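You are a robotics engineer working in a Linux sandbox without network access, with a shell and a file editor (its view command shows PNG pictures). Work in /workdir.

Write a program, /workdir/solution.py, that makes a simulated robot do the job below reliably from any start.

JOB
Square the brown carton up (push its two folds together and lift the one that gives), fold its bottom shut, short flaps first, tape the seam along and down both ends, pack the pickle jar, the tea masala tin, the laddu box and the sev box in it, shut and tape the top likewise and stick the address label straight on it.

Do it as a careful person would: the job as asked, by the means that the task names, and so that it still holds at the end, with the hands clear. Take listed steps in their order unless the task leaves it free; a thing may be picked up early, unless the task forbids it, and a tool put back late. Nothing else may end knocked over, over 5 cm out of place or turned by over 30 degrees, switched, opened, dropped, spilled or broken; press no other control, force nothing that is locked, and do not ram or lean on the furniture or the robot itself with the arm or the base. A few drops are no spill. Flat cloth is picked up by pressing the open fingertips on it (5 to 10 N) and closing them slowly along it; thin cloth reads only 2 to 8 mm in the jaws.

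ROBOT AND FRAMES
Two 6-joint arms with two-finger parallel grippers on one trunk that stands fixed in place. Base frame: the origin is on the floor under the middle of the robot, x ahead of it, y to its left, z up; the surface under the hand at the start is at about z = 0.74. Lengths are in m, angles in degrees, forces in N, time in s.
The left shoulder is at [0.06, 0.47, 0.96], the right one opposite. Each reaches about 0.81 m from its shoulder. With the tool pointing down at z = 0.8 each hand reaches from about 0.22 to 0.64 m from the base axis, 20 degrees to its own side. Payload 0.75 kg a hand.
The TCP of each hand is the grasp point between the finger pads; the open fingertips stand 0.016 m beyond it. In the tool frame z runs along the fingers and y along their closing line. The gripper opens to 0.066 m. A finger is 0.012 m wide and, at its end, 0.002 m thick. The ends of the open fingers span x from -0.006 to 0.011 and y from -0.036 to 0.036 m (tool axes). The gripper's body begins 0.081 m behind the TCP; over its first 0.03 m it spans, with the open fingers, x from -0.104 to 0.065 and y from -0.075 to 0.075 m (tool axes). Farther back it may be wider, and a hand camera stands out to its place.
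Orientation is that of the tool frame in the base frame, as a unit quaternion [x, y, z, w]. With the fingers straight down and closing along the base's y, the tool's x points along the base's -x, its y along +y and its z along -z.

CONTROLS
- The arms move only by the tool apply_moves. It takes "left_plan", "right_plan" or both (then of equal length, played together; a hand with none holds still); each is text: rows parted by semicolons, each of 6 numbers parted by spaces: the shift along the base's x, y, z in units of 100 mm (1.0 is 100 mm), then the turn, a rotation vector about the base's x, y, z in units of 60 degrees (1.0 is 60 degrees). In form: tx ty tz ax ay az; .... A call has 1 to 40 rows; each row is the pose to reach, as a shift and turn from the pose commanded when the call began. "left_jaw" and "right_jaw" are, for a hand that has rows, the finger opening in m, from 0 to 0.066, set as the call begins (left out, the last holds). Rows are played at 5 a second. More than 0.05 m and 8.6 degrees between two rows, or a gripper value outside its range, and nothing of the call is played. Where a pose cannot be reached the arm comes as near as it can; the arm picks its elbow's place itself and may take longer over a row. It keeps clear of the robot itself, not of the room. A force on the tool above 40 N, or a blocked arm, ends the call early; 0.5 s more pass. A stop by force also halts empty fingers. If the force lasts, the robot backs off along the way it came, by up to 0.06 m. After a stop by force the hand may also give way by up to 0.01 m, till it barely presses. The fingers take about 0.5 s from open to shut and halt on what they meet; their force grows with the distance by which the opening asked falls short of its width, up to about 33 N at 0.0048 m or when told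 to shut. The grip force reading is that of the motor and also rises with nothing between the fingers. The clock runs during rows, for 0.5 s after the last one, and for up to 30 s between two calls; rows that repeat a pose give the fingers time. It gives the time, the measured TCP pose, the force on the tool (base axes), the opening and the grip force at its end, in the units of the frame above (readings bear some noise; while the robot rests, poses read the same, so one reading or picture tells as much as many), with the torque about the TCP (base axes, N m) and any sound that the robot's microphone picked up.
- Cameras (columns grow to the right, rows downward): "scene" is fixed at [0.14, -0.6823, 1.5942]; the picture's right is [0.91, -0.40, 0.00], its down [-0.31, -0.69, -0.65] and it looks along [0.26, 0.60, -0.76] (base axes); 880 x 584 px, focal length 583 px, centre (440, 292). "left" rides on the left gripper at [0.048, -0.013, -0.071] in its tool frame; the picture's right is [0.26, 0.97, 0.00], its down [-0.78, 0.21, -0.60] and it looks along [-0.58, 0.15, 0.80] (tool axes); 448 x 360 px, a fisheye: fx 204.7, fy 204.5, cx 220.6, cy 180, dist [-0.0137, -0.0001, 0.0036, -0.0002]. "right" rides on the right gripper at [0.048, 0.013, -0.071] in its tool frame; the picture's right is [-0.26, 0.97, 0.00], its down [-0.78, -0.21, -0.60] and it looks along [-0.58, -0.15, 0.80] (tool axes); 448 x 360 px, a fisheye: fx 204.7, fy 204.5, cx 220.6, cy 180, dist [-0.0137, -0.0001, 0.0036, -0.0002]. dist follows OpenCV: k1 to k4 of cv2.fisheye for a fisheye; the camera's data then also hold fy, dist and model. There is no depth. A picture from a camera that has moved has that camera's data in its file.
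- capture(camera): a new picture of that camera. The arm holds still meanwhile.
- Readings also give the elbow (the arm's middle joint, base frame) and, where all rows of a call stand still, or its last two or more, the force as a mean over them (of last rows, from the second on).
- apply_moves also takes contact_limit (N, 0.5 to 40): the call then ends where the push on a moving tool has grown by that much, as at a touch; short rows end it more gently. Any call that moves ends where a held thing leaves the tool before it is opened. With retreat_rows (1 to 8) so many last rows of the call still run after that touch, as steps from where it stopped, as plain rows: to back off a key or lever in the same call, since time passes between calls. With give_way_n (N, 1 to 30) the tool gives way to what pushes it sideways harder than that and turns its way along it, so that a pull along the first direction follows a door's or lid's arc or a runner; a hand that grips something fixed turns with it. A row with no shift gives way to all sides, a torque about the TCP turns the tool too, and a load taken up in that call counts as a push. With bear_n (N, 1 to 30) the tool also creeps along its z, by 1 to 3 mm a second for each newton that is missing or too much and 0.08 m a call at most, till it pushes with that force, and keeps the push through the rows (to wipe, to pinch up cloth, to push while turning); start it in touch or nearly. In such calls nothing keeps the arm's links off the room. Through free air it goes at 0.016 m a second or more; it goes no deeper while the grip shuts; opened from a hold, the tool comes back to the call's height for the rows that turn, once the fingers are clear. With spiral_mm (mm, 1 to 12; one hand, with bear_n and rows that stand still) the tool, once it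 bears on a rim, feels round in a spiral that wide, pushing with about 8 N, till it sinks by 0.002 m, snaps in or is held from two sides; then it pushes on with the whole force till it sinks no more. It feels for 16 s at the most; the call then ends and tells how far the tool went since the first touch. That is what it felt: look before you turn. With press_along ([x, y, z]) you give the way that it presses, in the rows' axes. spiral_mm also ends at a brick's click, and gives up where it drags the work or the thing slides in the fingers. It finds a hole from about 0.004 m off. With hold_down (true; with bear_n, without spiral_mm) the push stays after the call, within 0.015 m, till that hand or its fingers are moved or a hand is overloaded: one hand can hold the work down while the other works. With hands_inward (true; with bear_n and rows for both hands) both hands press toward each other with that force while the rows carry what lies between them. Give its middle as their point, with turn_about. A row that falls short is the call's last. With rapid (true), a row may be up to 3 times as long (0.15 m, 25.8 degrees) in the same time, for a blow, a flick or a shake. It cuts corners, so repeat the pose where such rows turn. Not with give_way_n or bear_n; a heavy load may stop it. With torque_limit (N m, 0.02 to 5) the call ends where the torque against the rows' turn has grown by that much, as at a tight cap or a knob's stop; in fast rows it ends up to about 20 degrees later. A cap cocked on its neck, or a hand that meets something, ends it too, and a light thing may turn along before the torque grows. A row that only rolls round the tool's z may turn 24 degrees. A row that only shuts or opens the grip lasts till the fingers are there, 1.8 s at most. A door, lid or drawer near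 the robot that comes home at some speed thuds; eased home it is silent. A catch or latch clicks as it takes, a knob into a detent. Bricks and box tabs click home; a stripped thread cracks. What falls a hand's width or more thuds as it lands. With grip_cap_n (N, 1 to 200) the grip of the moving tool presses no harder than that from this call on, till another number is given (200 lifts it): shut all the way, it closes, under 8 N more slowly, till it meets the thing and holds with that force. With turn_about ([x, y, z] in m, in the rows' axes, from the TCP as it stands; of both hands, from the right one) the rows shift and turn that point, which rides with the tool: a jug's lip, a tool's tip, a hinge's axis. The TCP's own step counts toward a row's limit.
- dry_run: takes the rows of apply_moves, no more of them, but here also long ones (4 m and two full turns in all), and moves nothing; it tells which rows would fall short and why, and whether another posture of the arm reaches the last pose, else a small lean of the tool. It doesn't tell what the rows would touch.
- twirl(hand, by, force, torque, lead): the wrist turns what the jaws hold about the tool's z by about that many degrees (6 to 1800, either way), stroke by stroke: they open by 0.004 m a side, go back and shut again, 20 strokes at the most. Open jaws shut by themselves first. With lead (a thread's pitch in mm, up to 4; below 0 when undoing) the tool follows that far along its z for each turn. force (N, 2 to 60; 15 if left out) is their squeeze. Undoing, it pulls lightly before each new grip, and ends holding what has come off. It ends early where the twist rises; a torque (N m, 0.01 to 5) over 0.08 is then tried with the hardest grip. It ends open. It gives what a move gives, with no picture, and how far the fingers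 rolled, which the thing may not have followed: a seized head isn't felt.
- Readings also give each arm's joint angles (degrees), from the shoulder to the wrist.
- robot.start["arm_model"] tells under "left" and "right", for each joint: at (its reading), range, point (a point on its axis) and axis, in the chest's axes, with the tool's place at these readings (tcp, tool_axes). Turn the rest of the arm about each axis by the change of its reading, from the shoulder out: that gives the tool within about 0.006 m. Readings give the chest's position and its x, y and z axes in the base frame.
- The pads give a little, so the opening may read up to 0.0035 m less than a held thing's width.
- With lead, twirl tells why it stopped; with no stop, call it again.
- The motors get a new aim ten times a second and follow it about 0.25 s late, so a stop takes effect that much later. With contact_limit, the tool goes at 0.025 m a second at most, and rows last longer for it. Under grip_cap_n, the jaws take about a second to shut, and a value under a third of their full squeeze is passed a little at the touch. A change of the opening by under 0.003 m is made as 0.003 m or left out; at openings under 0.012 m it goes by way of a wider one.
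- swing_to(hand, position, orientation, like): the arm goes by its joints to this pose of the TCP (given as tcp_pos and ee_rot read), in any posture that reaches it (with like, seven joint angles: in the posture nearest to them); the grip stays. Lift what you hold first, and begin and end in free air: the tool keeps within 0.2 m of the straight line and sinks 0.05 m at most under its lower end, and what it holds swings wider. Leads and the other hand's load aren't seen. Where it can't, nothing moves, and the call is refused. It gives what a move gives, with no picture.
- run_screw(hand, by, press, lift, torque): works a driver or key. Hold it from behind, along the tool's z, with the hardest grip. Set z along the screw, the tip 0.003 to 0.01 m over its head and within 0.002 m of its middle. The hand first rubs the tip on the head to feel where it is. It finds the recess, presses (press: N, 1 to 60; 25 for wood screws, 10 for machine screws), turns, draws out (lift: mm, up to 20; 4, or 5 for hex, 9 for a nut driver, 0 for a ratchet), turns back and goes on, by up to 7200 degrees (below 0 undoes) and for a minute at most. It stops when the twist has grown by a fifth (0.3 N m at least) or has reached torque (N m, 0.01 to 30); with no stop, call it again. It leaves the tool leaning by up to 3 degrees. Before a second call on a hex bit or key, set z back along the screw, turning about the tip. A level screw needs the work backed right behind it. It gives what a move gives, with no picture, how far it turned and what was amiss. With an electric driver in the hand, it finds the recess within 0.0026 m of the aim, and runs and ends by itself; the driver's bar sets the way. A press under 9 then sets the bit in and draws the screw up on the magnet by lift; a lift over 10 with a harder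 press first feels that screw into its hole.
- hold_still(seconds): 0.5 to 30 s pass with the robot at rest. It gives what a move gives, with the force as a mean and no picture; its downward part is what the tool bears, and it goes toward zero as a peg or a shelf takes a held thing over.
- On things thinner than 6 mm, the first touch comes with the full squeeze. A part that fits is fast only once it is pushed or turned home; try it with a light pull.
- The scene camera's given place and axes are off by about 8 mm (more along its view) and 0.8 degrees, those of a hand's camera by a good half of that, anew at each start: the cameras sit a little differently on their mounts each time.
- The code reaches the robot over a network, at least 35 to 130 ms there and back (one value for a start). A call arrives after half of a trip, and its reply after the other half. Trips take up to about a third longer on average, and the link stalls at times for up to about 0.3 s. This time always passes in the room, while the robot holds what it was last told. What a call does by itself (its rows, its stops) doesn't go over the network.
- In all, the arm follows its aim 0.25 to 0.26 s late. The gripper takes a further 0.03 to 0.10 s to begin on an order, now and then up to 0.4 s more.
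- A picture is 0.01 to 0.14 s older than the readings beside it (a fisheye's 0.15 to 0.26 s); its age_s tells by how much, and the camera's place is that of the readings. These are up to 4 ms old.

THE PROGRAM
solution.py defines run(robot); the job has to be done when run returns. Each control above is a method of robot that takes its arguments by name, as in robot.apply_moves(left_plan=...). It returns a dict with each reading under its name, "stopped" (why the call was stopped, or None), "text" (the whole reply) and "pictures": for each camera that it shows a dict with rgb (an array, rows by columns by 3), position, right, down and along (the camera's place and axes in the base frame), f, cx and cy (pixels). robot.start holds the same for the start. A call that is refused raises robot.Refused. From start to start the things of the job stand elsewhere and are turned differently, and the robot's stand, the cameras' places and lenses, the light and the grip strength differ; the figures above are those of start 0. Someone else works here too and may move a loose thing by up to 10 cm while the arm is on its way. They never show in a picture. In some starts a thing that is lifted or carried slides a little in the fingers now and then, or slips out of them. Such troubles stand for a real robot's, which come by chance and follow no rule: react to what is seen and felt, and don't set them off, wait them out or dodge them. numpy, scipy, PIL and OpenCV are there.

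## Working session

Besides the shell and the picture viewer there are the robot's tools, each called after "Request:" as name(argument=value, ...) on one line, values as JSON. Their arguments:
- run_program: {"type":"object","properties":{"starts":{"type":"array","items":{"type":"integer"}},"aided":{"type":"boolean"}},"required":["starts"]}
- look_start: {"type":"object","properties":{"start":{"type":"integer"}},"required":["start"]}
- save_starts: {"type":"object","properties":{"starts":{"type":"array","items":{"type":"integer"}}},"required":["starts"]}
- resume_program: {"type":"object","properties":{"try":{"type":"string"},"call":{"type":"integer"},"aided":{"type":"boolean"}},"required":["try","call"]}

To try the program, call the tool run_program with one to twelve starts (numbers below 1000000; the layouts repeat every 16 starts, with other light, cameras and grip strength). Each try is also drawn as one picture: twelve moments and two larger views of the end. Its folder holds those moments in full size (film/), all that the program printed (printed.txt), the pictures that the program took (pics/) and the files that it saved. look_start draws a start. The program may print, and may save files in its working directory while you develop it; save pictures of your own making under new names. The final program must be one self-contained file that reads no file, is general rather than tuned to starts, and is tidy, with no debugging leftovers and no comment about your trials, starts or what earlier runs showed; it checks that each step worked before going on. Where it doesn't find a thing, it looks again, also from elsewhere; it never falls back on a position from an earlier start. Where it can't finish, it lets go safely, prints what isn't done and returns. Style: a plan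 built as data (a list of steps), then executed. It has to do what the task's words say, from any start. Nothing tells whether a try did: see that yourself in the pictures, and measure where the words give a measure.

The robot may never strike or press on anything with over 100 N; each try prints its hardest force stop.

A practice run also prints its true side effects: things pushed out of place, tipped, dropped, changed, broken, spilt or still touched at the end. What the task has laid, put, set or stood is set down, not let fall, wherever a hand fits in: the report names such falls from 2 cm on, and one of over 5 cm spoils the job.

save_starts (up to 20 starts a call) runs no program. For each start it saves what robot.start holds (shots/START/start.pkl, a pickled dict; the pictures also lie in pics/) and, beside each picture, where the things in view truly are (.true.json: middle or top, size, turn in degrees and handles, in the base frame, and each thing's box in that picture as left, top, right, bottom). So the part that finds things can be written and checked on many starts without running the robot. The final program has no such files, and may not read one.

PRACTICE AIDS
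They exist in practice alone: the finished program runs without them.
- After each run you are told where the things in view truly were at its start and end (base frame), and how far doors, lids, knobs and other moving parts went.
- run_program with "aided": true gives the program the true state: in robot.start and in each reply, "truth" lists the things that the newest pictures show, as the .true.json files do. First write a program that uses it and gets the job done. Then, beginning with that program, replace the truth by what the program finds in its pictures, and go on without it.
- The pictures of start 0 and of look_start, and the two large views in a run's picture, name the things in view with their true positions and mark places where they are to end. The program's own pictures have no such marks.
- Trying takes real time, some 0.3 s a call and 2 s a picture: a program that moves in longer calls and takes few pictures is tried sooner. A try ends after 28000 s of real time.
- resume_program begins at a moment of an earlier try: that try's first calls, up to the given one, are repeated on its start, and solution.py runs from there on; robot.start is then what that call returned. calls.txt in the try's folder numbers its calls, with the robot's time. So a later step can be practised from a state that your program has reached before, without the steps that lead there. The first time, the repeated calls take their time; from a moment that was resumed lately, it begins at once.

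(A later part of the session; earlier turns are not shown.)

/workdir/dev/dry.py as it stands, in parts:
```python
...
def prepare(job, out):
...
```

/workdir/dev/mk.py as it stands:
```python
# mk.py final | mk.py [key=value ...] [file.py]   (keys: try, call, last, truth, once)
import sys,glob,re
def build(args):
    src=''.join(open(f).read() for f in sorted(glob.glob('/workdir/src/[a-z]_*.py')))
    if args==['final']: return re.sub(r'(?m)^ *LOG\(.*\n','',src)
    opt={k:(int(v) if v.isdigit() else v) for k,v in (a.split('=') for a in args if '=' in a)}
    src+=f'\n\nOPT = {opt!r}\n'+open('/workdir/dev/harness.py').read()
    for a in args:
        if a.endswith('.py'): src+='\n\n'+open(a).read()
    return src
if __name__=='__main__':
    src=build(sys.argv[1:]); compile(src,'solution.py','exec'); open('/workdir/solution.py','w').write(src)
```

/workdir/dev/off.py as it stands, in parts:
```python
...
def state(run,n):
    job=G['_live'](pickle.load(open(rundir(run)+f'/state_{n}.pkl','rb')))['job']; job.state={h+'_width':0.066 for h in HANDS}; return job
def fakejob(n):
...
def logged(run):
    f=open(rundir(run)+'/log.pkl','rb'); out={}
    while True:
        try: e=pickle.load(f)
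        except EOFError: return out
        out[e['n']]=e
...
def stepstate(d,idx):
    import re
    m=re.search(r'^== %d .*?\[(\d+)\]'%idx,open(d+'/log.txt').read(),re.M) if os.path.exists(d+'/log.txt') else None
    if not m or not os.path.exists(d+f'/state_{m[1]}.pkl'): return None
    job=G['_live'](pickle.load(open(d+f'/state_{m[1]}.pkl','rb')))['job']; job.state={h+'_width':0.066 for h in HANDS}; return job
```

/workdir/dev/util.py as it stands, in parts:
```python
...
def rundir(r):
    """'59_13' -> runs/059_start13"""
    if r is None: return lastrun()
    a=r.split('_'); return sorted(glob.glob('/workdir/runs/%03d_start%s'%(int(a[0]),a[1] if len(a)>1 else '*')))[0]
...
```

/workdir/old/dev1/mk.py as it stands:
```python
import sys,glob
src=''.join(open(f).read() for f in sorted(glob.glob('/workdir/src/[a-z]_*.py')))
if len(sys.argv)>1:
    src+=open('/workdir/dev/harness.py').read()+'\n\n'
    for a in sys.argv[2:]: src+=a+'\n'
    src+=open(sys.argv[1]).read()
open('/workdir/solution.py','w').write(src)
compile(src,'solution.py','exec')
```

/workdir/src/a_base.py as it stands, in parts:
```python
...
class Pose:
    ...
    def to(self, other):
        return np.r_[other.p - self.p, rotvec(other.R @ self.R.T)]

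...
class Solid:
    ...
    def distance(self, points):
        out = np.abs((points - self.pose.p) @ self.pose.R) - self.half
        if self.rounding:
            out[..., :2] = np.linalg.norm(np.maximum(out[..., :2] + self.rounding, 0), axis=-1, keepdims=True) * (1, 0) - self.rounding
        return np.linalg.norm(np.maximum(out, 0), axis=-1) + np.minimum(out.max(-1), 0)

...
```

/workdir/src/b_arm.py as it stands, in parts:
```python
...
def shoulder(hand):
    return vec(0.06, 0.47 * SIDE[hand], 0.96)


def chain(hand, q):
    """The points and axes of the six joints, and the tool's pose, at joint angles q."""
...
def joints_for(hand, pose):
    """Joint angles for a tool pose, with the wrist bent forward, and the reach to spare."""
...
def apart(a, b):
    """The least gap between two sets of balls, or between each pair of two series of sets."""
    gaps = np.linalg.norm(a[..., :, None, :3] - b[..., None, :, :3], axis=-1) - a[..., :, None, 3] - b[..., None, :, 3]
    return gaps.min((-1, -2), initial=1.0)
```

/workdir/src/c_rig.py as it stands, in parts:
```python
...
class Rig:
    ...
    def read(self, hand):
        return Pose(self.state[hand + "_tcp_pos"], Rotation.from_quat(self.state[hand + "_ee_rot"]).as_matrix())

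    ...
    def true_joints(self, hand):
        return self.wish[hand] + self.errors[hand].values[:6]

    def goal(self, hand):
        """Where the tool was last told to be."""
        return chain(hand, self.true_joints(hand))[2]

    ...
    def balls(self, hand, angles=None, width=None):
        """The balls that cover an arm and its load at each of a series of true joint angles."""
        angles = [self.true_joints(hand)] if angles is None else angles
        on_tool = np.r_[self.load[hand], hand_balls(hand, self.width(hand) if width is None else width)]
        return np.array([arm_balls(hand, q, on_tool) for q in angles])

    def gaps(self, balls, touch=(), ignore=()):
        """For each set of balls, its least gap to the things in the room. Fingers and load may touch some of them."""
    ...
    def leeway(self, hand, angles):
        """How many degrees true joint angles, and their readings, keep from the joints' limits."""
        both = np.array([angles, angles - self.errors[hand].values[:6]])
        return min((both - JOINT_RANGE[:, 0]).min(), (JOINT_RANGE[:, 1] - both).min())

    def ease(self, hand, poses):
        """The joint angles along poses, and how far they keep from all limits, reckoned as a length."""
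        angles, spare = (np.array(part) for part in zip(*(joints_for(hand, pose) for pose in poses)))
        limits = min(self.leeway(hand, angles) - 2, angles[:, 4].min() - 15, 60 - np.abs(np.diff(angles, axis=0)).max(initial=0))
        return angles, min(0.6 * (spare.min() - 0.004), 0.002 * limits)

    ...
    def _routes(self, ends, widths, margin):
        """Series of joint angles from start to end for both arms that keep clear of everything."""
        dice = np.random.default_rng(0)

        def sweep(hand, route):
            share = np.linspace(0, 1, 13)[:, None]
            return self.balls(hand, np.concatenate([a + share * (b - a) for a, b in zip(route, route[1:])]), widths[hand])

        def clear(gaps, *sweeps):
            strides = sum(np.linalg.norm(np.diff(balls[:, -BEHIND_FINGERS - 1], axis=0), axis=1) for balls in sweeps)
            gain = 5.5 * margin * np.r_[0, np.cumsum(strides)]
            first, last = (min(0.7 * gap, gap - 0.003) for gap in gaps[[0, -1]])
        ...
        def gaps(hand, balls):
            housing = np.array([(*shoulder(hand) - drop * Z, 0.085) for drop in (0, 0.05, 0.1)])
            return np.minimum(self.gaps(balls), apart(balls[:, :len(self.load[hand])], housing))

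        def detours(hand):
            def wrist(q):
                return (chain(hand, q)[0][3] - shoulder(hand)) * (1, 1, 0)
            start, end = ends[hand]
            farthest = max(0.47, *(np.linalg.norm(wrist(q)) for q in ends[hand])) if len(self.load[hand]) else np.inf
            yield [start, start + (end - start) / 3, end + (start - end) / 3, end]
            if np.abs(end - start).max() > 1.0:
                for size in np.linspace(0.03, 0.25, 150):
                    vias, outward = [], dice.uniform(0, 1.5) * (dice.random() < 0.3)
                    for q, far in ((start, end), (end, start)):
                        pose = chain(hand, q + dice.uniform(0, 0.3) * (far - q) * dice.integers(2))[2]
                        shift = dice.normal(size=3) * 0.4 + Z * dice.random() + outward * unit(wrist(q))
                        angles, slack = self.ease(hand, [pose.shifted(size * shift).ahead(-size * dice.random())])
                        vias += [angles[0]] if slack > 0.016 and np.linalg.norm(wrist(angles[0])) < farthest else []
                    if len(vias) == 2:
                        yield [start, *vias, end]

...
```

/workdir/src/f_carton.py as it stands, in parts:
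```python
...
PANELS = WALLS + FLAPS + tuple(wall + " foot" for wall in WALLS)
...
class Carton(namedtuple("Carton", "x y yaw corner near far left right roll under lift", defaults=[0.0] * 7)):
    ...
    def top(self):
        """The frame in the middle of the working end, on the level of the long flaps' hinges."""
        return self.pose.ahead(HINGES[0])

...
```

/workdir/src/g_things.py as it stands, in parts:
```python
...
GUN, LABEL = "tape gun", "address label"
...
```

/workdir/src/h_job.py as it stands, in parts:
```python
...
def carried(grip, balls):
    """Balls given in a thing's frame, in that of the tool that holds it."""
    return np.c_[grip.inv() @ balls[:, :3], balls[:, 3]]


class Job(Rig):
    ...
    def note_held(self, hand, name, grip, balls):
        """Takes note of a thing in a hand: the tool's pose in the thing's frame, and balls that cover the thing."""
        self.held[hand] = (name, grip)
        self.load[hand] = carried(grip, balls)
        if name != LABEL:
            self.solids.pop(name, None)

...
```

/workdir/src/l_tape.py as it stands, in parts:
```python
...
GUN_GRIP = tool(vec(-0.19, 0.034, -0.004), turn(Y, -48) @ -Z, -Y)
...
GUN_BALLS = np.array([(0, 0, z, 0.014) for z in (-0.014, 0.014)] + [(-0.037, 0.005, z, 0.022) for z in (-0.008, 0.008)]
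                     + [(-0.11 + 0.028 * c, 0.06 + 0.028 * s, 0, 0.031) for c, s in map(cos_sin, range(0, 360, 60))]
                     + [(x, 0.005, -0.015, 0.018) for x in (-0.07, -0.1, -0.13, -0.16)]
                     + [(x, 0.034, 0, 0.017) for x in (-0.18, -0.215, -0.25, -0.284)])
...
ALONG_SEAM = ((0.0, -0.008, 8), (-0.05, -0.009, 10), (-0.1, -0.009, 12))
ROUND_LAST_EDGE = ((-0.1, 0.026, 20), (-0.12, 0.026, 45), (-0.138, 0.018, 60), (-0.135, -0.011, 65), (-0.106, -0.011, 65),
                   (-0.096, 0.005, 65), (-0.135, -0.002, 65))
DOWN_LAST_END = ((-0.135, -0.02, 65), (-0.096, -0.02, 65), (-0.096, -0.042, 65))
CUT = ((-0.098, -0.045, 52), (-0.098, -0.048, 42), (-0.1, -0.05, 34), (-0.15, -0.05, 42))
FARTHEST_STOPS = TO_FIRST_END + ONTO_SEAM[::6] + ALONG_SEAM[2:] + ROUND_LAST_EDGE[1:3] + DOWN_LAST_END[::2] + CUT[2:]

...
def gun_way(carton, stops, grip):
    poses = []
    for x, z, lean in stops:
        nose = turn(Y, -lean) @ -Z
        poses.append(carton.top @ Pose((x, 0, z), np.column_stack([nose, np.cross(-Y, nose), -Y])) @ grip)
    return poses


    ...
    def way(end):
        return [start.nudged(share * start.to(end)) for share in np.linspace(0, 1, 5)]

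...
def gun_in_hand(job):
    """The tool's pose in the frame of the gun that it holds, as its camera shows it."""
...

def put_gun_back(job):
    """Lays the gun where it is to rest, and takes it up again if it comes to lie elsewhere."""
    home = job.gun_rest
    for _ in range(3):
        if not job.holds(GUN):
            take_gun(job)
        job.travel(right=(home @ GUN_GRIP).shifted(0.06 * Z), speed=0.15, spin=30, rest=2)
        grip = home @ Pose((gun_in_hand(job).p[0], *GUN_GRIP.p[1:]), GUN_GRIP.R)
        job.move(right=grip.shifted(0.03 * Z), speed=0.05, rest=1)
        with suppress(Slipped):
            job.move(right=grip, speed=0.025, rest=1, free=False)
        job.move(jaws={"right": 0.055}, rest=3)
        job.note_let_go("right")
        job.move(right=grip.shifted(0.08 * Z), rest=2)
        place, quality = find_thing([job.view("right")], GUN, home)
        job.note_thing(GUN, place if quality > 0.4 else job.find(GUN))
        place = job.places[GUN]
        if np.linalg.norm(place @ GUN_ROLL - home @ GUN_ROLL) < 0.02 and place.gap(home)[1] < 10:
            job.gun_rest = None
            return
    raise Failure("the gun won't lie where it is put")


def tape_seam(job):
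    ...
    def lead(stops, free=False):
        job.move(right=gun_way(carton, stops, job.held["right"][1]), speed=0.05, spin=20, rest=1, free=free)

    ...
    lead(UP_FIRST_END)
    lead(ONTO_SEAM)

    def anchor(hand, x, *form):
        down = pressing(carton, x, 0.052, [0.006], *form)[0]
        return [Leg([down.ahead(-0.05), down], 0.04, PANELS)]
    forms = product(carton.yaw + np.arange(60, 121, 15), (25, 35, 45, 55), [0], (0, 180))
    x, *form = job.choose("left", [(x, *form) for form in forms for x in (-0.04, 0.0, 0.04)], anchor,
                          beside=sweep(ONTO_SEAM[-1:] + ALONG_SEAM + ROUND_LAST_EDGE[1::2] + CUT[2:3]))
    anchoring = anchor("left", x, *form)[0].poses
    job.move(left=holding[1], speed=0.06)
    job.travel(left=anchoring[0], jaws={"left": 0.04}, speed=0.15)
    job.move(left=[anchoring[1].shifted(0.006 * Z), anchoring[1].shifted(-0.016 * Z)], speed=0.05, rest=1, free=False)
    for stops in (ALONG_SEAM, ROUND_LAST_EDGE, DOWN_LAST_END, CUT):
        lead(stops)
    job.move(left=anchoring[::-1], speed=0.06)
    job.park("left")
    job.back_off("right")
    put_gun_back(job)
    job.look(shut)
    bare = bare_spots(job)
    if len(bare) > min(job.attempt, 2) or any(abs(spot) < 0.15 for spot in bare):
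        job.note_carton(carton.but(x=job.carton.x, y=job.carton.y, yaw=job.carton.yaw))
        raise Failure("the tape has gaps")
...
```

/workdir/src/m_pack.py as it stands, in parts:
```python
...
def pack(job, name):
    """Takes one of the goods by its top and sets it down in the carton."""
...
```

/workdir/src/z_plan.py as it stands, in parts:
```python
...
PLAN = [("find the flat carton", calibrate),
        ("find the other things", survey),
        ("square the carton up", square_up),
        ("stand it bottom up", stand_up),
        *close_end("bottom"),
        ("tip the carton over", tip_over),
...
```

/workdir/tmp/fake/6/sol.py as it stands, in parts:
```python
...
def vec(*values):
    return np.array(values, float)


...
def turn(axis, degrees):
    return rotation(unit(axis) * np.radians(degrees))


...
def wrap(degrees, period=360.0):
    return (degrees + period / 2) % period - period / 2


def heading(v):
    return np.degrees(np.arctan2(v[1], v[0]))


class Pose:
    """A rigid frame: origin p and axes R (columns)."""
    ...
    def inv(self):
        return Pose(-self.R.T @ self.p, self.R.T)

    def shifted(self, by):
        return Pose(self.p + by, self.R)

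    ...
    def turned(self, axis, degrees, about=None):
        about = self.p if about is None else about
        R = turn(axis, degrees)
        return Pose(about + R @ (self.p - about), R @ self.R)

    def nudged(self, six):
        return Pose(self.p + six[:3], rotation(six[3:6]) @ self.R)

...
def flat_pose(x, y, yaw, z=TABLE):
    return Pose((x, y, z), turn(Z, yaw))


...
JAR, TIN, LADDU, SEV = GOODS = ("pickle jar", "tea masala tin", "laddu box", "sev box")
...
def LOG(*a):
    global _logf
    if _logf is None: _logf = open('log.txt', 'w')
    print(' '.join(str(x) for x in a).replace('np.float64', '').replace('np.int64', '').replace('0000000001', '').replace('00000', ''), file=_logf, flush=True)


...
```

```bash
cd /workdir; sed -n 168,228p dev/harness.py; cat > /tmp/t.py << 'EOF'
from off import *
L=logged('93_211')
for n in (349,351,354,360,361,362,363,368):
    t=L[n]['reply'].get('truth')
    print(n,[(x['centre'],x.get('handles'),x['yaw'],x.get('tilt')) for x in t if x['name'] in('red tape gun','brown carton')])
EOF
cd dev; PYTHONPATH=/workdir/dev:$PYTHONPATH python3 /tmp/t.py | cut -c1-900
```

```text
    t = true_thing([t for v in views for t in v.truth], name)
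    keep('find' + name[:3], views[-1].n, views=[f'{v.n:04d}_{v.camera}' for v in views], name=name, near=near, reach=reach, truth=t, found=P)
    LOG(f'  find [{views[-1].n}] {name} {(P.p[:2] * 1000).round(0)} {heading(P.R[:, 0]):.1f} q{q:.2f} {time.time() - t0:.1f}s'
        + (f' err {((P.p - t.p)[:2] * 1000).round(0)} {wrap(heading(P.R[:, 0]) - heading(t.R[:, 0]), 180):.1f}' if t else ''))
    if t and OPT.get('truth') and (P.gap(Pose(t.p, P.R))[0] > 0.012 or q < 0.45 or name not in (JAR, TIN) and abs(wrap(heading(P.R[:, 0]) - heading(t.R[:, 0]), 180)) > 5):
        return (t if near is None or t.gap(near)[1] < 90 else t @ Pose(R=turn(Z, 180))), 1.0
    return P, q


def true_gun(T, G0):
    t = {t['name']: t for t in T}.get('red tape gun')
    if t is None or not t.get('handles'): return None
    h, c = np.array(t['handles'][0]), np.array(t['centre']); d = G0.R.T @ (c - h)
    R = G0.R @ turn(Y, -np.degrees(np.arctan2(d[2], d[0]))); R = R @ turn(Z, heading(R.T @ (c - h)) - 10.25)
    return Pose((h + c) / 2 - R @ vec(-0.188, 0.0415, 0), R)


_held = find_held


def find_held(view, name, expected, pivot, spread):
    if FAKE: return expected, 1.0
    P, q = _held(view, name, expected, pivot, spread); t = true_gun(view.truth, expected) if name == GUN else None
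    keep('held' + name[:3], view.n, views=[f'{view.n:04d}_{view.camera}'], name=name, expected=expected, spread=spread, truth=t, found=P)
    def six(Q): return (Pose().to(expected.inv() @ Q) * np.repeat([1000, 57.3], 3)).round(0)
    LOG(f'  held [{view.n}] {name} {six(P)} q{q:.2f}' + (f' true {six(t)}' if t else ''))
    return (t, 1.0) if t and OPT.get('truth') else (P, q)


if FAKE:
    bare_spots = lambda job: []
    find_table_top = lambda views: np.array([(JOB.edge.p[0], 0), (JOB.edge.p[0], -0.62), (0.9, -0.62), (0.9, 0)], np.float32)[:, None]
    label_on_carton = lambda job: label_spots(job.carton)[0] if job.robot.tag[:5] == 'press' or 'LAID' in FAKE else FAKE.update(LAID=1)
_move = Rig.move


def _spied(self, *a, **k):
    try: _move(self, *a, **k)
    finally:
        if OPT.get('spy') and not FAKE and self.robot.n >= OPT.get('spy') and self.carton is not None:
            v = self.view('scene'); t, tilt = true_carton(v.truth, self.carton); text = fmt(t) + f' tilt {tilt:.0f}' if t else ''
            if t and self.held.get('right', [0])[0] == GUN:
                E = self.pose('right') @ self.held['right'][1].inv(); g = true_gun(v.truth, E)
                for name, P in (('told', self.goal('right') @ self.held['right'][1].inv()), ('true', g)):
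                    if P is not None:
                        P = (t.top if name == 'true' else self.carton.top).inv() @ P
                        text += f' {name} {(P.p * 1000).round(0)} lean {np.degrees(np.arctan2(P.R[0, 0], -P.R[2, 0])):.0f}'
            LOG(f'     spy [{v.n}]', text)


Rig.move = _spied


def run(robot):
    robot = Spy(robot); first = 0; t0 = time.time()
    if 'call' in OPT:
        S = _live(pickle.load(open(f'/workdir/runs/{OPT["try"]}/state_{OPT["call"]}.pkl', 'rb')))
        job, first = S['job'], OPT.get('first', S['index']); job.robot, job.state = robot, robot.start
        for k, v in Job(robot if FAKE else type('R', (), dict(start={**robot.start, 'pictures': S.get('pictures') or pickle.load(open('/workdir/shots/0/start.pkl', 'rb'))['pictures']}))).__dict__.items(): job.__dict__.setdefault(k, v)
        job.post = job.post or job.carton
    else:
349 [([0.395, -0.073, 0.79], None, -36.0, 90), ([0.458, -0.349, 0.826], [[0.363, -0.345, 0.836]], -13.0, 6)]
351 [([0.395, -0.073, 0.79], None, -36.0, 90), ([0.536, -0.263, 0.924], [[0.544, -0.259, 1.019]], 163.0, 85)]
354 [([0.395, -0.073, 0.79], None, -36.0, 90), ([0.536, -0.263, 0.929], [[0.541, -0.263, 1.024]], 152.0, 88)]
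360 [([0.395, -0.073, 0.79], None, -36.0, 90), ([0.294, -0.085, 1.001], [[0.268, -0.054, 1.087]], -59.0, 85)]
361 [([0.395, -0.073, 0.79], None, -36.0, 90), ([0.157, 0.009, 0.94], [[0.092, 0.071, 0.972]], -44.0, 88)]
362 [([0.395, -0.073, 0.79], None, -36.0, 90), ([0.178, -0.013, 0.899], [[0.116, 0.048, 0.937]], -44.0, 92)]
363 [([0.395, -0.073, 0.79], None, -36.0, 90), ([0.187, -0.01, 0.928], [[0.132, 0.034, 0.992]], -39.0, 88)]
368 [([0.395, -0.073, 0.79], None, -36.0, 90), ([0.464, -0.356, 0.831], [[0.371, -0.343, 0.843]], -19.0, 7)]
```

```bash
cd /workdir; cat > dev/t_roller.py << 'EOF'
from off import *
import re
from scipy.optimize import least_squares
def gunpose(t,G0):
    h,c=np.array(t['handles'][0]),np.array(t['centre'])
    def res(v):
        P=G0.nudged(v); R=P.R
        return np.r_[(P@vec(-.141,.050,0)-c)*2000,(P@vec(-.235,.033,0)-h)*2000,(np.degrees(np.arccos(R[2,2]))-t['tilt'])*2,wrap(heading(R[:,0])-t['yaw'])*2*np.hypot(*R[:2,0])]
    r=least_squares(res,np.zeros(6)); return G0.nudged(r.x),np.abs(r.fun).max()
for d in sorted(d for g in sys.argv[1:] for d in glob.glob('/workdir/runs/'+g)):
    try: L=open(d+'/log.txt').read().split('\n')
    except: continue
    E=logged(os.path.basename(d).replace('start','').lstrip('0')); step=None
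    for i,l in enumerate(L):
        m=re.match(r'== (\d+) ',l)
        if m: step=m[1]
        if l.startswith('  choose tape_seam left'):
            blk=L[i+1:i+40]
            if any('choose tape_seam' in b for b in blk[:14]): continue
            mv=[int(m[1]) for m in (re.match(r"   mv (\d+) \('r'",b) for b in blk) if m][:4]
            snd={int(m[1]):m[2].replace('rip','r').replace(', ','').replace('snap','S') for m in (re.match(r'  \[(\d+)\] heard (.*)',b) for b in blk) if m}
            tp=next((b for b in blk if b.startswith('  tape')),''); vals=[float(x) for x in re.findall(r'-?\d+\.\d*|nan',tp)][:3]
            out=[]
            for n,lean in zip(mv[:3],(12,65,65)):
                T={t['name']:t for t in E[n]['reply'].get('truth') or []}
                if 'red tape gun' not in T or 'brown carton' not in T or not T['red tape gun'].get('handles'): out.append('?'); continue
                c=T['brown carton']; yaw=wrap(c['yaw']+36,180)-36; top=flat_pose(*c['centre'][:2],yaw,c['centre'][2]+0.048)
                nose=turn(Y,-lean)@-Z; G0=top@Pose((-0.11,0,0),np.column_stack([nose,np.cross(-Y,nose),-Y]))
                P,r=gunpose(T['red tape gun'],G0); P=top.inv()@P
                out.append('%-4s x%5.0f y%4.0f z%4.0f ln%3.0f sk%3.0f/%3.0f'%(snd.get(n,'-'),*(P.p*1000),np.degrees(np.arctan2(P.R[0,0],-P.R[2,0])),np.degrees(P.R[0,2]),np.degrees(P.R[2,2])))
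            print(d[-11:].replace('start','').ljust(6),step.rjust(2),'BAD' if vals and np.nanmin(vals)<0.06 else '   ',' | '.join(out),flush=True)
EOF
cd dev; python3 t_roller.py '093_*' '088_*'
```

```text
088_64  8     rrr  x  -88 y  68 z  14 ln 14 sk -1/  1 | r    x -144 y  66 z  -8 ln 61 sk -1/  1 | r    x -120 y  67 z -54 ln 59 sk -2/  1
088_67  8     rrr  x  -86 y  74 z  14 ln 15 sk -1/ -0 | rr   x -146 y  63 z -11 ln 61 sk -0/  2 | r    x -120 y  65 z -51 ln 60 sk -1/  1
088_68  8     rrr  x  -87 y  75 z  14 ln 14 sk  1/  0 | rr   x -146 y  72 z  -1 ln 62 sk  0/  2 | r    x -120 y  74 z -44 ln 61 sk -0/  1
088_68 24     rrr  x  -90 y -77 z  14 ln 13 sk -2/  4 | r    x -143 y -78 z   1 ln 62 sk -3/  4 | r    x -119 y -75 z -46 ln 59 sk -1/  2
088_71  8     rrr  x  -83 y  79 z  14 ln 15 sk -1/ -1 | r    x -143 y  76 z  -3 ln 61 sk -1/  1 | r    x -121 y  80 z -48 ln 60 sk -0/  0
088_71 24     rrr  x  -90 y -75 z  14 ln 14 sk -1/  3 | r    x -140 y -72 z -10 ln 61 sk -1/  1 | rSr  x -122 y -70 z -54 ln 58 sk -1/  0
088_73  8     rrr  x  -86 y  75 z  14 ln 15 sk  1/  0 | rr   x -144 y  70 z  -8 ln 61 sk  1/  2 | r    x -120 y  73 z -53 ln 59 sk  0/  0
088_73 24     rrr  x  -92 y -68 z  14 ln 14 sk -1/  1 | r    x -144 y -72 z  -8 ln 61 sk -1/  1 | rSr  x -121 y -70 z -50 ln 58 sk  0/  0
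088_75  8     rrr  x  -82 y  81 z  14 ln 16 sk -0/ -2 | r    x -135 y  73 z   6 ln 66 sk -0/  1 | r    x -122 y  77 z -50 ln 59 sk -0/ -0
088_75 24     rrr  x  -83 y -68 z  13 ln 16 sk -2/  0 | r    x -148 y -72 z -14 ln 59 sk  0/  2 | rSr  x -119 y -72 z -56 ln 57 sk  1/  2
088_75 24     rrr  x  -95 y -72 z  14 ln 13 sk  1/  1 | r    x -144 y -77 z  -6 ln 60 sk -1/  1 | rSr  x -119 y -74 z -48 ln 58 sk  0/  0
088_76  8     rrr  x  -89 y  75 z  14 ln 15 sk  0/  0 | r    x -146 y  70 z  -7 ln 60 sk -1/  1 | r    x -123 y  69 z -51 ln 58 sk -0/ -0
088_76 24     rrr  x  -94 y -78 z  14 ln 13 sk -2/  4 | r    x -147 y -82 z  -7 ln 60 sk -3/  4 | rSr  x -123 y -82 z -53 ln 57 sk -5/ -0
088_78  8     rrr  x  -84 y  74 z  14 ln 16 sk  1/  0 | r    x -146 y  69 z  -5 ln 61 sk  0/  1 | r    x -120 y  72 z -47 ln 59 sk  0/  0
088_78 24     rrr  x  -85 y -81 z  14 ln 15 sk -0/  5 | r    x -142 y -87 z  -6 ln 61 sk -4/  3 | rSr  x -121 y -80 z -49 ln 59 sk -4/  2
088_82  8     rrr  x  -88 y  78 z  14 ln 16 sk  1/ -1 | r    x -142 y  75 z   0 ln 65 sk  0/  0 | r    x -124 y  77 z -50 ln 59 sk  2/ -0
088_82 24     rrr  x  -88 y -67 z  14 ln 14 sk  0/  1 | r    x -142 y -73 z  -8 ln 61 sk -1/  2 | rSr  x -120 y -67 z -48 ln 59 sk -1/ -0
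088_85  8     rrr  x  -90 y  75 z  14 ln 14 sk  1/ -1 | r    x -144 y  67 z  -8 ln 61 sk  1/  0 | r    x -120 y  67 z -53 ln 59 sk -1/ -1
088_86  8     rrr  x  -69 y  70 z  14 ln 15 sk  1/ -0 | rr   x -131 y  63 z   6 ln 66 sk -3/  1 | r    x -121 y  66 z -43 ln 62 sk -3/  1
088_86 24     rrr  x  -88 y -73 z  14 ln 14 sk  3/  2 | rr   x -143 y -82 z -14 ln 60 sk -1/  2 | rSr  x -119 y -80 z -53 ln 59 sk -0/  1
93_202  8     rrr  x  -73 y  78 z  14 ln 14 sk -1/ -2 | r    x -144 y  76 z -11 ln 60 sk -1/ -0 | r    x -119 y  81 z -55 ln 58 sk -1/ -1
93_202 24     rrr  x  -92 y -67 z  13 ln 14 sk -2/  0 | r    x -143 y -76 z -10 ln 61 sk -2/  1 | rSr  x -119 y -71 z -56 ln 58 sk  0/ -1
93_205  8     rrr  x  -89 y  74 z  14 ln 15 sk  0/ -0 | r    x -148 y  69 z  -9 ln 60 sk  0/  2 | r    x -121 y  69 z -53 ln 58 sk  1/  1
93_205 24     rrr  x  -93 y -80 z  14 ln 13 sk -1/  4 | r    x -144 y -80 z  -6 ln 61 sk -1/  4 | rSr  x -120 y -79 z -52 ln 58 sk -1/  2
93_207  8     rrr  x  -89 y  76 z  14 ln 14 sk -1/  0 | r    x -147 y  69 z -12 ln 60 sk -0/  1 | r    x -121 y  73 z -54 ln 58 sk -0/ -0
93_207 24     rrr  x  -89 y -77 z  15 ln 14 sk -1/  4 | r    x -144 y -79 z -11 ln 60 sk -3/  2 | rSr  x -122 y -76 z -54 ln 58 sk -3/ -1
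93_208  8     rrr  x  -89 y  79 z  14 ln 16 sk  1/ -2 | r    x -146 y  73 z   2 ln 64 sk -1/  0 | r    x -120 y  77 z -41 ln 63 sk -1/ -1
93_208 24     rrr  x  -91 y -65 z  14 ln 14 sk  1/ -0 | r    x -148 y -74 z  -5 ln 62 sk -0/  1 | rSr  x -120 y -72 z -49 ln 60 sk  0/  0
93_209  8     rrr  x  -87 y  76 z  14 ln 15 sk  0/ -0 | r    x -146 y  72 z  -5 ln 61 sk  0/  2 | r    x -119 y  76 z -48 ln 60 sk -1/  1
93_209 24 BAD rrr  x  -87 y -84 z  15 ln 15 sk -1/  6 | -    x -144 y -94 z  -8 ln 61 sk -7/  3 | -    x -120 y -92 z -52 ln 58 sk -7/  2
93_209 24     rrr  x  -88 y -78 z  14 ln 14 sk  1/  4 | r    x -145 y -80 z  -8 ln 61 sk -2/  4 | rSr  x -121 y -75 z -52 ln 59 sk -1/  2
93_211  8     rrr  x  -83 y  74 z  14 ln 16 sk -2/  0 | r    x -145 y  72 z  -8 ln 62 sk -3/  1 | r    x -120 y  72 z -50 ln 61 sk -2/  0
93_211 24 BAD rrr  x  -89 y -82 z  14 ln 14 sk -3/  5 | -    x -144 y -89 z -12 ln 60 sk -7/  2 | -    x -122 y -89 z -59 ln 56 sk -9/ -2
93_211 24 BAD rrr  x  -87 y -81 z  14 ln 15 sk -2/  5 | r    x -144 y -88 z -14 ln 59 sk -8/  1 | -    x -120 y -88 z -57 ln 57 sk -8/ -2
93_211 24     rrr  x  -87 y -82 z  14 ln 14 sk -0/  5 | rr   x -143 y -85 z -13 ln 60 sk -5/  1 | rSr  x -121 y -85 z -59 ln 56 sk -8/ -3
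93_212  8     rrr  x  -86 y  80 z  14 ln 14 sk -1/ -1 | r    x -146 y  80 z  -2 ln 61 sk  1/  1 | r    x -119 y  81 z -47 ln 59 sk  0/ -1
93_212 24     rrr  x  -82 y -70 z  14 ln 15 sk -1/  2 | r    x -129 y -78 z  10 ln 66 sk -3/  1 | r    x -118 y -67 z -46 ln 59 sk  0/  0
93_213  8     rrr  x  -89 y  79 z  14 ln 14 sk  1/ -1 | r    x -142 y  73 z  -5 ln 62 sk  2/  1 | r    x -119 y  72 z -53 ln 59 sk -0/ -0
93_213 24     rrr  x  -90 y -67 z  14 ln 15 sk -3/  1 | r    x -143 y -75 z  -8 ln 62 sk -0/  3 | rSr  x -118 y -75 z -54 ln 60 sk  1/  2
93_214  8     rrr  x  -90 y  69 z  14 ln 13 sk -0/  1 | r    x -144 y  67 z  -7 ln 60 sk -1/  1 | r    x -120 y  71 z -50 ln 58 sk -1/ -0
93_214 24 BAD rrr  x  -86 y -80 z  14 ln 15 sk -1/  5 | rr   x -149 y -91 z -14 ln 59 sk -8/ -1 | -    x -122 y -96 z -58 ln 56 sk-12/ -3
93_214 24     rrr  x  -94 y -80 z  15 ln 13 sk -0/  5 | r    x -145 y -85 z  -8 ln 60 sk -2/  3 | rSr  x -121 y -78 z -52 ln 58 sk -2/  2
93_217  8     rrr  x  -85 y  73 z  14 ln 15 sk -1/ -0 | rr   x -142 y  70 z -13 ln 61 sk -1/  2 | r    x -120 y  68 z -55 ln 59 sk -1/  1
93_217 24     rrr  x  -95 y -64 z  14 ln 14 sk -0/  1 | r    x -142 y -75 z  -7 ln 62 sk -2/  2 | rSr  x -121 y -70 z -55 ln 58 sk -0/  0
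93_219  8     rrr  x  -84 y  72 z  14 ln 14 sk  2/  0 | r    x -144 y  69 z  -3 ln 60 sk  1/  2 | r    x -120 y  71 z -46 ln 59 sk  1/  1
93_219 24     rrr  x  -99 y -71 z  14 ln 12 sk -1/  2 | r    x -147 y -71 z  -4 ln 61 sk -1/  2 | r    x -120 y -70 z -47 ln 58 sk -0/  1
093_74  8     rrr  x  -66 y  76 z  14 ln 17 sk  1/ -1 | rr   x -133 y  72 z   6 ln 67 sk -4/  0 | r    x -120 y  74 z -41 ln 64 sk -5/  0
093_74 24     rrr  x  -89 y -69 z  14 ln 14 sk  0/  1 | r    x -141 y -78 z -11 ln 61 sk -1/  2 | rSr  x -118 y -75 z -54 ln 59 sk  1/  1
```

```bash
cd /workdir/dev; sed -e 's/^            mv=\[.*/            mv=[int(m[1]) for m in (re.match(r"   mv (\\d+) \\(.r.",b) for b in L[i-9:i]) if m][-3:]; blk=L[i-9:i]+blk/' -e 's/zip(mv\[:3\],(12,65,65))/zip(mv[:3],(-12,-10,6))/' -e 's/Pose((-0.11,0,0)/Pose((0.11,0.07*(1 if step=="8" else -1),0)/' t_roller.py > /tmp/t.py; PYTHONPATH=/workdir/dev:$PYTHONPATH python3 /tmp/t.py '093_*' '088_*' | grep -v " 8  "
```

```text
088_68 24     -    x  151 y -76 z -45 ln-11 sk -2/  2 | rr   x  137 y -75 z  -7 ln -8 sk  0/  2 | rr   x   49 y -77 z  14 ln  7 sk -4/  4
088_71 24     -    x  150 y -78 z -41 ln-12 sk -0/  2 | rSrSr x  134 y -73 z  -9 ln -8 sk -1/  0 | rr   x   46 y -77 z  14 ln  6 sk  1/  3
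088_73 24     -    x  146 y -72 z -39 ln-12 sk -3/  2 | rr   x  129 y -70 z  -1 ln -9 sk -1/  0 | rr   x   44 y -69 z  14 ln  7 sk -2/  1
088_75 24     -    x  145 y -74 z -37 ln-11 sk -2/  2 | rSrSr x  138 y -81 z  -8 ln -6 sk -1/  4 | rr   x   52 y -85 z  14 ln  9 sk -1/  6
088_75 24     -    x  148 y -71 z -40 ln-11 sk -1/  1 | rSrSr x  129 y -67 z  -5 ln -8 sk -3/ -0 | rr   x   43 y -67 z  14 ln  7 sk -2/  0
088_76 24     -    x  142 y -78 z -38 ln-12 sk -0/  1 | rr   x  128 y -77 z  -3 ln -9 sk -1/  1 | rr   x   42 y -86 z  15 ln  6 sk  1/  5
088_78 24     -    x  154 y -71 z -43 ln-10 sk -2/  2 | rr   x  136 y -73 z  -7 ln -8 sk -2/  2 | rr   x   51 y -82 z  15 ln  7 sk  1/  5
088_82 24     -    x  143 y -73 z -37 ln-11 sk -1/  1 | rSrSr x  134 y -71 z  -7 ln -8 sk -2/  0 | rr   x   49 y -70 z  14 ln  8 sk  2/  1
088_86 24     -    x  149 y -68 z -38 ln-12 sk  0/  2 | rr   x  134 y -63 z  -6 ln -8 sk  2/  0 | rr   x   48 y -67 z  14 ln  7 sk  1/  1
93_202 24     -    x  143 y -73 z -37 ln-12 sk -1/  1 | rSrSr x  131 y -70 z  -8 ln -8 sk -3/ -0 | rr   x   44 y -68 z  13 ln  7 sk -3/  0
93_205 24     -    x  147 y -77 z -38 ln-12 sk -1/  2 | rr   x  131 y -76 z  -4 ln -8 sk -2/  2 | rr   x   44 y -81 z  15 ln  6 sk -2/  4
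93_207 24     -    x  145 y -73 z -35 ln-13 sk -0/  2 | rr   x  130 y -72 z  -4 ln -9 sk -2/  2 | rr   x   44 y -79 z  15 ln  6 sk -1/  4
93_208 24     -    x  145 y -69 z -37 ln-12 sk -0/  2 | rr   x  128 y -64 z  -4 ln -8 sk  0/ -0 | rr   x   44 y -64 z  14 ln  7 sk  2/ -0
93_209 24 BAD -    x  149 y -72 z -39 ln-11 sk -2/  2 | rr   x  132 y -72 z  -4 ln -8 sk -1/  1 | rr   x   49 y -81 z  14 ln  7 sk -1/  5
93_209 24     -    x  148 y -71 z -36 ln-12 sk -1/  2 | rr   x  131 y -71 z  -5 ln -9 sk  1/  1 | rr   x   46 y -78 z  14 ln  7 sk -1/  4
93_211 24 BAD -    x  146 y -74 z -36 ln-13 sk -0/  2 | rr   x  131 y -72 z  -3 ln -8 sk -2/  2 | rr   x   45 y -80 z  15 ln  6 sk -1/  4
93_211 24 BAD -    x  148 y -75 z -38 ln-12 sk -1/  2 | rr   x  130 y -72 z  -5 ln -9 sk -3/  2 | rr   x   46 y -81 z  15 ln  6 sk -1/  5
93_211 24     -    x  148 y -73 z -37 ln-12 sk -1/  2 | rr   x  130 y -73 z  -3 ln -9 sk -2/  2 | rr   x   46 y -83 z  15 ln  6 sk -1/  5
93_212 24     -    x  154 y -67 z -35 ln-10 sk  0/  1 | rr   x  137 y -74 z  -6 ln -7 sk  1/  2 | rr   x   55 y -71 z  14 ln  8 sk -1/  2
93_213 24     -    x  145 y -72 z -37 ln-11 sk -3/  2 | rr   x  129 y -67 z  -5 ln -8 sk -3/  0 | rr   x   43 y -71 z  14 ln  7 sk -1/  2
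93_214 24 BAD -    x  148 y -68 z -38 ln-12 sk -1/  2 | r    x  138 y -66 z  -9 ln -7 sk -3/  2 | rr   x   52 y -76 z  15 ln  9 sk -3/  5
93_214 24     -    x  147 y -70 z -37 ln-12 sk  1/  2 | rr   x  134 y -68 z  -6 ln -7 sk  1/  2 | rr   x   46 y -78 z  15 ln  7 sk  2/  5
93_217 24     -    x  145 y -77 z -34 ln-12 sk -0/  1 | rr   x  128 y -70 z  -4 ln -8 sk -0/ -0 | rr   x   41 y -69 z  14 ln  6 sk -2/  1
93_219 24     -    x  143 y -76 z -42 ln-12 sk -1/  2 | rr   x  128 y -72 z  -3 ln -9 sk -1/  0 | rr   x   41 y -72 z  14 ln  6 sk  1/  2
093_74 24     -    x  145 y -71 z -36 ln-12 sk  2/  1 | rr   x  131 y -69 z  -8 ln -8 sk  0/  1 | rr   x   43 y -69 z  14 ln  7 sk -1/  1
```

```bash
cd /workdir/dev; cat > /tmp/t.py << 'EOF'
from off import *
for d in sorted(glob.glob('/workdir/runs/088_*')+glob.glob('/workdir/runs/093_*')):
    job=stepstate(d,24)
    if job is None: continue
    out=[]
    for a in (-6,-1,3):
        grip=GUN_GRIP.turned(Y,a).shifted(-0.003*Z)
        job.load['right']=carried(grip,GUN_BALLS)
        poses=gun_way(job.carton,ROUND_LAST_EDGE+DOWN_LAST_END+CUT,grip)
        ang=np.array([joints_for('right',p)[0] for p in poses]); sp=min(joints_for('right',p)[1] for p in poses)
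        b=job.balls('right',ang,0.022)
        out.append('lee %4.1f q5 %3.0f spare %3.0f gap %3.0f'%(job.leeway('right',ang),ang[:,4].min(),sp*1000,job.gaps(b,(),PANELS+(GUN,)).min()*1000))
    print(d[-11:],' | '.join(out))
EOF
PYTHONPATH=/workdir/dev:$PYTHONPATH python3 /tmp/t.py; grep -n "def find_held" -A22 ../src/g_things.py
```

```text
088_start68 lee 27.4 q5  54 spare  94 gap  12 | lee 29.8 q5  48 spare 111 gap  12 | lee 31.5 q5  43 spare 124 gap  12
088_start71 lee 25.3 q5  55 spare  83 gap  14 | lee 27.8 q5  49 spare 100 gap  14 | lee 29.7 q5  45 spare 114 gap  14
088_start73 lee 25.9 q5  56 spare  84 gap  15 | lee 28.4 q5  50 spare 101 gap  15 | lee 30.2 q5  45 spare 114 gap  15
088_start75 lee 24.4 q5  57 spare  77 gap  16 | lee 27.0 q5  51 spare  93 gap  16 | lee 28.9 q5  46 spare 107 gap  16
088_start76 lee 25.8 q5  56 spare  84 gap  12 | lee 28.4 q5  50 spare 101 gap  12 | lee 30.2 q5  45 spare 114 gap  12
088_start78 lee 26.4 q5  54 spare  90 gap  28 | lee 28.8 q5  48 spare 107 gap  26 | lee 30.6 q5  43 spare 121 gap  25
088_start82 lee 27.0 q5  55 spare  90 gap  12 | lee 29.5 q5  49 spare 107 gap  12 | lee 31.2 q5  44 spare 121 gap  12
088_start86 lee 27.1 q5  54 spare  94 gap  28 | lee 29.5 q5  48 spare 111 gap  26 | lee 31.2 q5  43 spare 125 gap  25
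93_start202 lee 24.1 q5  57 spare  75 gap  14 | lee 26.7 q5  51 spare  92 gap  14 | lee 28.6 q5  46 spare 105 gap  14
93_start205 lee 23.7 q5  57 spare  73 gap  16 | lee 26.4 q5  51 spare  90 gap  16 | lee 28.4 q5  47 spare 103 gap  16
93_start207 lee 25.6 q5  56 spare  83 gap  15 | lee 28.1 q5  50 spare  99 gap  15 | lee 30.0 q5  45 spare 113 gap  15
93_start208 lee 27.6 q5  55 spare  94 gap  28 | lee 30.0 q5  48 spare 110 gap  26 | lee 31.8 q5  44 spare 124 gap  25
93_start209 lee 24.8 q5  56 spare  79 gap  13 | lee 27.4 q5  50 spare  95 gap  13 | lee 29.3 q5  46 spare 109 gap  13
93_start211 lee 26.0 q5  56 spare  85 gap  16 | lee 28.5 q5  50 spare 102 gap  16 | lee 30.4 q5  45 spare 115 gap  16
93_start212 lee 24.9 q5  56 spare  80 gap  17 | lee 27.5 q5  50 spare  97 gap  17 | lee 29.4 q5  45 spare 110 gap  17
93_start213 lee 25.9 q5  56 spare  84 gap  12 | lee 28.4 q5  50 spare 101 gap  12 | lee 30.2 q5  45 spare 115 gap  12
93_start214 lee 23.4 q5  56 spare  75 gap  28 | lee 26.1 q5  50 spare  92 gap  26 | lee 28.0 q5  45 spare 106 gap  25
93_start217 lee 25.5 q5  56 spare  82 gap  16 | lee 28.0 q5  50 spare  99 gap  16 | lee 29.9 q5  45 spare 112 gap  16
93_start219 lee 23.6 q5  57 spare  72 gap  15 | lee 26.3 q5  51 spare  89 gap  15 | lee 28.2 q5  47 spare 103 gap  15
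093_start74 lee 26.7 q5  55 spare  89 gap  13 | lee 29.2 q5  49 spare 105 gap  13 | lee 31.0 q5  44 spare 119 gap  13
54:def find_held(view, name, expected, pivot, spread):
55-    """The pose of a thing in the hand, given how far it may have shifted in its own axes and turned about a point of it."""
56-    def pose(values):
57-        return expected @ Pose(pivot).nudged(values) @ Pose(-pivot)
58-    rough = climb(lambda values: overlap([view], parts_at(name, pose(values))) - 3 * np.sum((values / spread) ** 2),
59-                  np.zeros(6), spread)[0]
60-    values, quality = fit_edges([view], lambda values: parts_at(name, pose(values)), rough, spread)
61-    return pose(values), quality
62-
63-
64-def find_table_edge(views):
65-    """A point of the table's front edge and the direction from it across the table."""
66-    edge = []
67-    for view in views:
68-        table, points = from_above(view, view.colours["table"] * (1 - view.hidden), TABLE, (0.29, 0.0), (0.13, 0.4), 0.004)
69-        seen = from_above(view, 1.0 - view.hidden, TABLE, (0.29, 0.0), (0.13, 0.4), 0.004)[0] > 0.99
70-        for column, shown, line in zip(table.T > 0.5, seen.T, points.swapaxes(0, 1)):
71-            first = int(np.argmax(np.convolve(column, np.ones(5), "valid") == 5))
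72-            if first > 3 and shown[first - 4:first].all():
73-                edge.append(line[first])
74-    if len(edge) < 20:
75-        return None
76-    edge = np.array(edge)
```

```bash
cd /workdir/dev; cat > /tmp/e.py << 'EOF'
import sys; sys.path.insert(0,'/workdir/dev'); from ed import sub
sub('l_tape.py','''ROUND_LAST_EDGE = ((-0.1, 0.026, 20), (-0.12, 0.026, 45), (-0.138, 0.018, 60), (-0.135, -0.011, 65), (-0.106, -0.011, 65),
                   (-0.096, 0.005, 65), (-0.135, -0.002, 65))
''','''ROUND_LAST_EDGE = ((-0.1, 0.026, 20), (-0.12, 0.026, 45), (-0.138, 0.018, 60))
UNDER_LAST_EDGE = ((-0.135, -0.011, 65), (-0.106, -0.011, 65), (-0.096, 0.005, 65), (-0.135, -0.002, 65))
''')
sub('l_tape.py','ROUND_LAST_EDGE[1:3] + DOWN','ROUND_LAST_EDGE[1:] + DOWN')
sub('l_tape.py','ROUND_LAST_EDGE[1::2] + CUT[2:3]','ROUND_LAST_EDGE[1:2] + UNDER_LAST_EDGE[::2] + CUT[2:3]')
sub('l_tape.py','''    for stops in (ALONG_SEAM, ROUND_LAST_EDGE, DOWN_LAST_END, CUT):
        lead(stops)
''','''    lead(ALONG_SEAM)
    lead(ROUND_LAST_EDGE)
    for stops in (UNDER_LAST_EDGE, DOWN_LAST_END):
        note_swerve(job)
        lead(stops)
    lead(CUT)
''')
sub('l_tape.py','''def put_gun_back(job):
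''','''def note_swerve(job):
    """Takes into account how far pressing has turned the gun in the jaws, across its way."""
    grip = job.held["right"][1]
    swerve = Pose().nudged(Pose().to(grip @ gun_in_hand(job).inv()) * (0, 0, 1, 1, 1, 0))
    LOG('  swerve', (Pose().to(swerve) * np.repeat([1000, 57.3], 3)).round(1))
    job.note_held("right", GUN, swerve.inv() @ grip, GUN_BALLS)


def put_gun_back(job):
''')
EOF
python3 /tmp/e.py; sed -n '/^class Pose/,/^def flat_pose/p' ../src/a_base.py | head -70; cat > /tmp/t.py << 'EOF'
from dry import *
job=stepstate(rundir('93_214'),16)
for k,v in dict(fold_level=0,fold_offset=0,guesses=[],attempt=0).items(): setattr(job,k,v)
out=[]; prepare(job,out); job.tag=PLAN[16][0]
tr=job.travel
def travel(**k):
    try: tr(**k)
    except Exception as e:
        a=job.true_joints('left'); b=joints_for('left',k['left'])[0]
        print(a.round(0),b.round(0), job.goal('left').p.round(3), k['left'].p.round(3), job.ease('left',[job.goal('left')])[1], job.ease('left',[k['left']])[1])
        for t in np.linspace(0,1,13):
            q=a+t*(b-a); balls=job.balls('left',[q],0.045)
            o=[]
            for name,solids in job.solids.items():
                for s in solids:
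                    d=s.distance(balls[0,:,:3])-balls[0,:,3]; o.append((round(d.min()*1000),name,int(d.argmin())))
            print(round(t,2),chain('left',q)[2].p.round(3),sorted(o)[:2], 'other',round(apart(balls,job.balls('right')).min(),3), 'wrist',np.linalg.norm((chain('left',q)[0][3]-shoulder('left'))[:2]).round(3))
        raise
job.travel=travel
try: pack(job,SEV)
except Exception as e: print(e)
EOF
PYTHONPATH=/workdir/dev:$PYTHONPATH python3 /tmp/t.py
```

```text
class Pose:
    """A rigid frame: origin p and axes R (columns)."""

    def __init__(self, p=(0, 0, 0), R=None):
        self.p = np.array(p, float)
        self.R = np.eye(3) if R is None else np.array(R, float)

    def __matmul__(self, other):
        if isinstance(other, Pose):
            return Pose(self.p + self.R @ other.p, self.R @ other.R)
        return np.asarray(other, float) @ self.R.T + self.p

    def inv(self):
        return Pose(-self.R.T @ self.p, self.R.T)

    def shifted(self, by):
        return Pose(self.p + by, self.R)

    def ahead(self, distance):
        return Pose(self.p + distance * self.R[:, 2], self.R)

    def turned(self, axis, degrees, about=None):
        about = self.p if about is None else about
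        R = turn(axis, degrees)
        return Pose(about + R @ (self.p - about), R @ self.R)

    def nudged(self, six):
        return Pose(self.p + six[:3], rotation(six[3:6]) @ self.R)

    def to(self, other):
        return np.r_[other.p - self.p, rotvec(other.R @ self.R.T)]

    def gap(self, other):
        six = self.to(other)
        return np.linalg.norm(six[:3]), np.degrees(np.linalg.norm(six[3:]))


def flat_pose(x, y, yaw, z=TABLE):
[  8.  51.  46.   5.  75. -28.] [59. 46. 48. -9. 81. 60.] [0.652 0.374 0.874] [ 0.379 -0.008  0.911] 0.013785095542067973 0.016246868756636414
0.0 [0.652 0.374 0.874] [(62, 'tray', 0), (73, 'leaflet', 36)] other 0.734 wrist 0.568
0.08 [0.642 0.334 0.876] [(37, 'leaflet', 0), (64, 'tray', 0)] other 0.693 wrist 0.567
0.17 [0.629 0.295 0.879] [(6, 'leaflet', 0), (66, 'tray', 0)] other 0.652 wrist 0.566
0.25 [0.614 0.257 0.882] [(2, 'leaflet', 0), (69, 'tray', 0)] other 0.61 wrist 0.565
0.33 [0.596 0.221 0.885] [(19, 'leaflet', 0), (73, 'tray', 0)] other 0.569 wrist 0.564
0.42 [0.575 0.186 0.888] [(38, 'leaflet', 0), (69, 'far flap', 9)] other 0.529 wrist 0.563
0.5 [0.553 0.152 0.891] [(30, 'far flap', 1), (51, 'left flap', 1)] other 0.489 wrist 0.562
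0.58 [0.528 0.12  0.894] [(-9, 'far flap', 1), (27, 'left flap', 1)] other 0.45 wrist 0.561
0.67 [0.502 0.091 0.897] [(-34, 'far flap', 1), (10, 'far', 1)] other 0.412 wrist 0.56
0.75 [0.473 0.063 0.901] [(-35, 'far flap', 0), (3, 'far', 1)] other 0.376 wrist 0.559
0.83 [0.443 0.037 0.904] [(-17, 'far flap', 0), (6, 'far', 0)] other 0.343 wrist 0.558
0.92 [0.412 0.014 0.907] [(7, 'far flap', 0), (12, 'far', 0)] other 0.313 wrist 0.557
1.0 [ 0.379 -0.008  0.911] [(33, 'far flap', 0), (33, 'near flap', 1)] other 0.288 wrist 0.556
there is no free way for the left arm
```

```bash
cd /workdir/dev; cat > /tmp/e.py << 'EOF'
import sys; sys.path.insert(0,'/workdir/dev'); from ed import sub
sub('c_rig.py','''        dice = np.random.default_rng(0)
''','''        dice = np.random.default_rng([int(self.state["time_s"]), int(1000 * margin)])
''')
sub('c_rig.py','''            yield [start, start + (end - start) / 3, end + (start - end) / 3, end]
''','''            least = min(0.016, *(0.7 * self.ease(hand, [chain(hand, q)[2]])[1] + 0.001 for q in ends[hand]))
            yield [start, start + (end - start) / 3, end + (start - end) / 3, end]
''')
sub('c_rig.py','''dice.uniform(0, 1.5) * (dice.random() < 0.3)''','''dice.uniform(-0.8, 1.5) * (dice.random() < 0.5)''')
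sub('c_rig.py','''if slack > 0.016 and np''','''if slack > max(least, 0.005) and np''')
EOF
python3 /tmp/e.py; sed -i "s/job.state={h+'_width':0.066 for h in HANDS}/job.state={'time_s':int(os.environ.get('SEED',0)),**{h+'_width':0.066 for h in HANDS}}/" off.py; for s in 0 1 2 3 4 5; do SEED=$s python3 dry.py 16 '093_start214'; done; python3 dry.py 13,14,15,16 '093_*' '088_*' | grep -v '\[\]'
```

```text
93_start214 L6 step 16 0s []
93_start214 L6 step 16 0s []
93_start214 L6 step 16 0s []
93_start214 L6 step 16 1s []
93_start214 L6 step 16 0s []
93_start214 L6 step 16 0s []
088_start67 L3 step 13 1s ["Failure('the left hand has no room')"]
```

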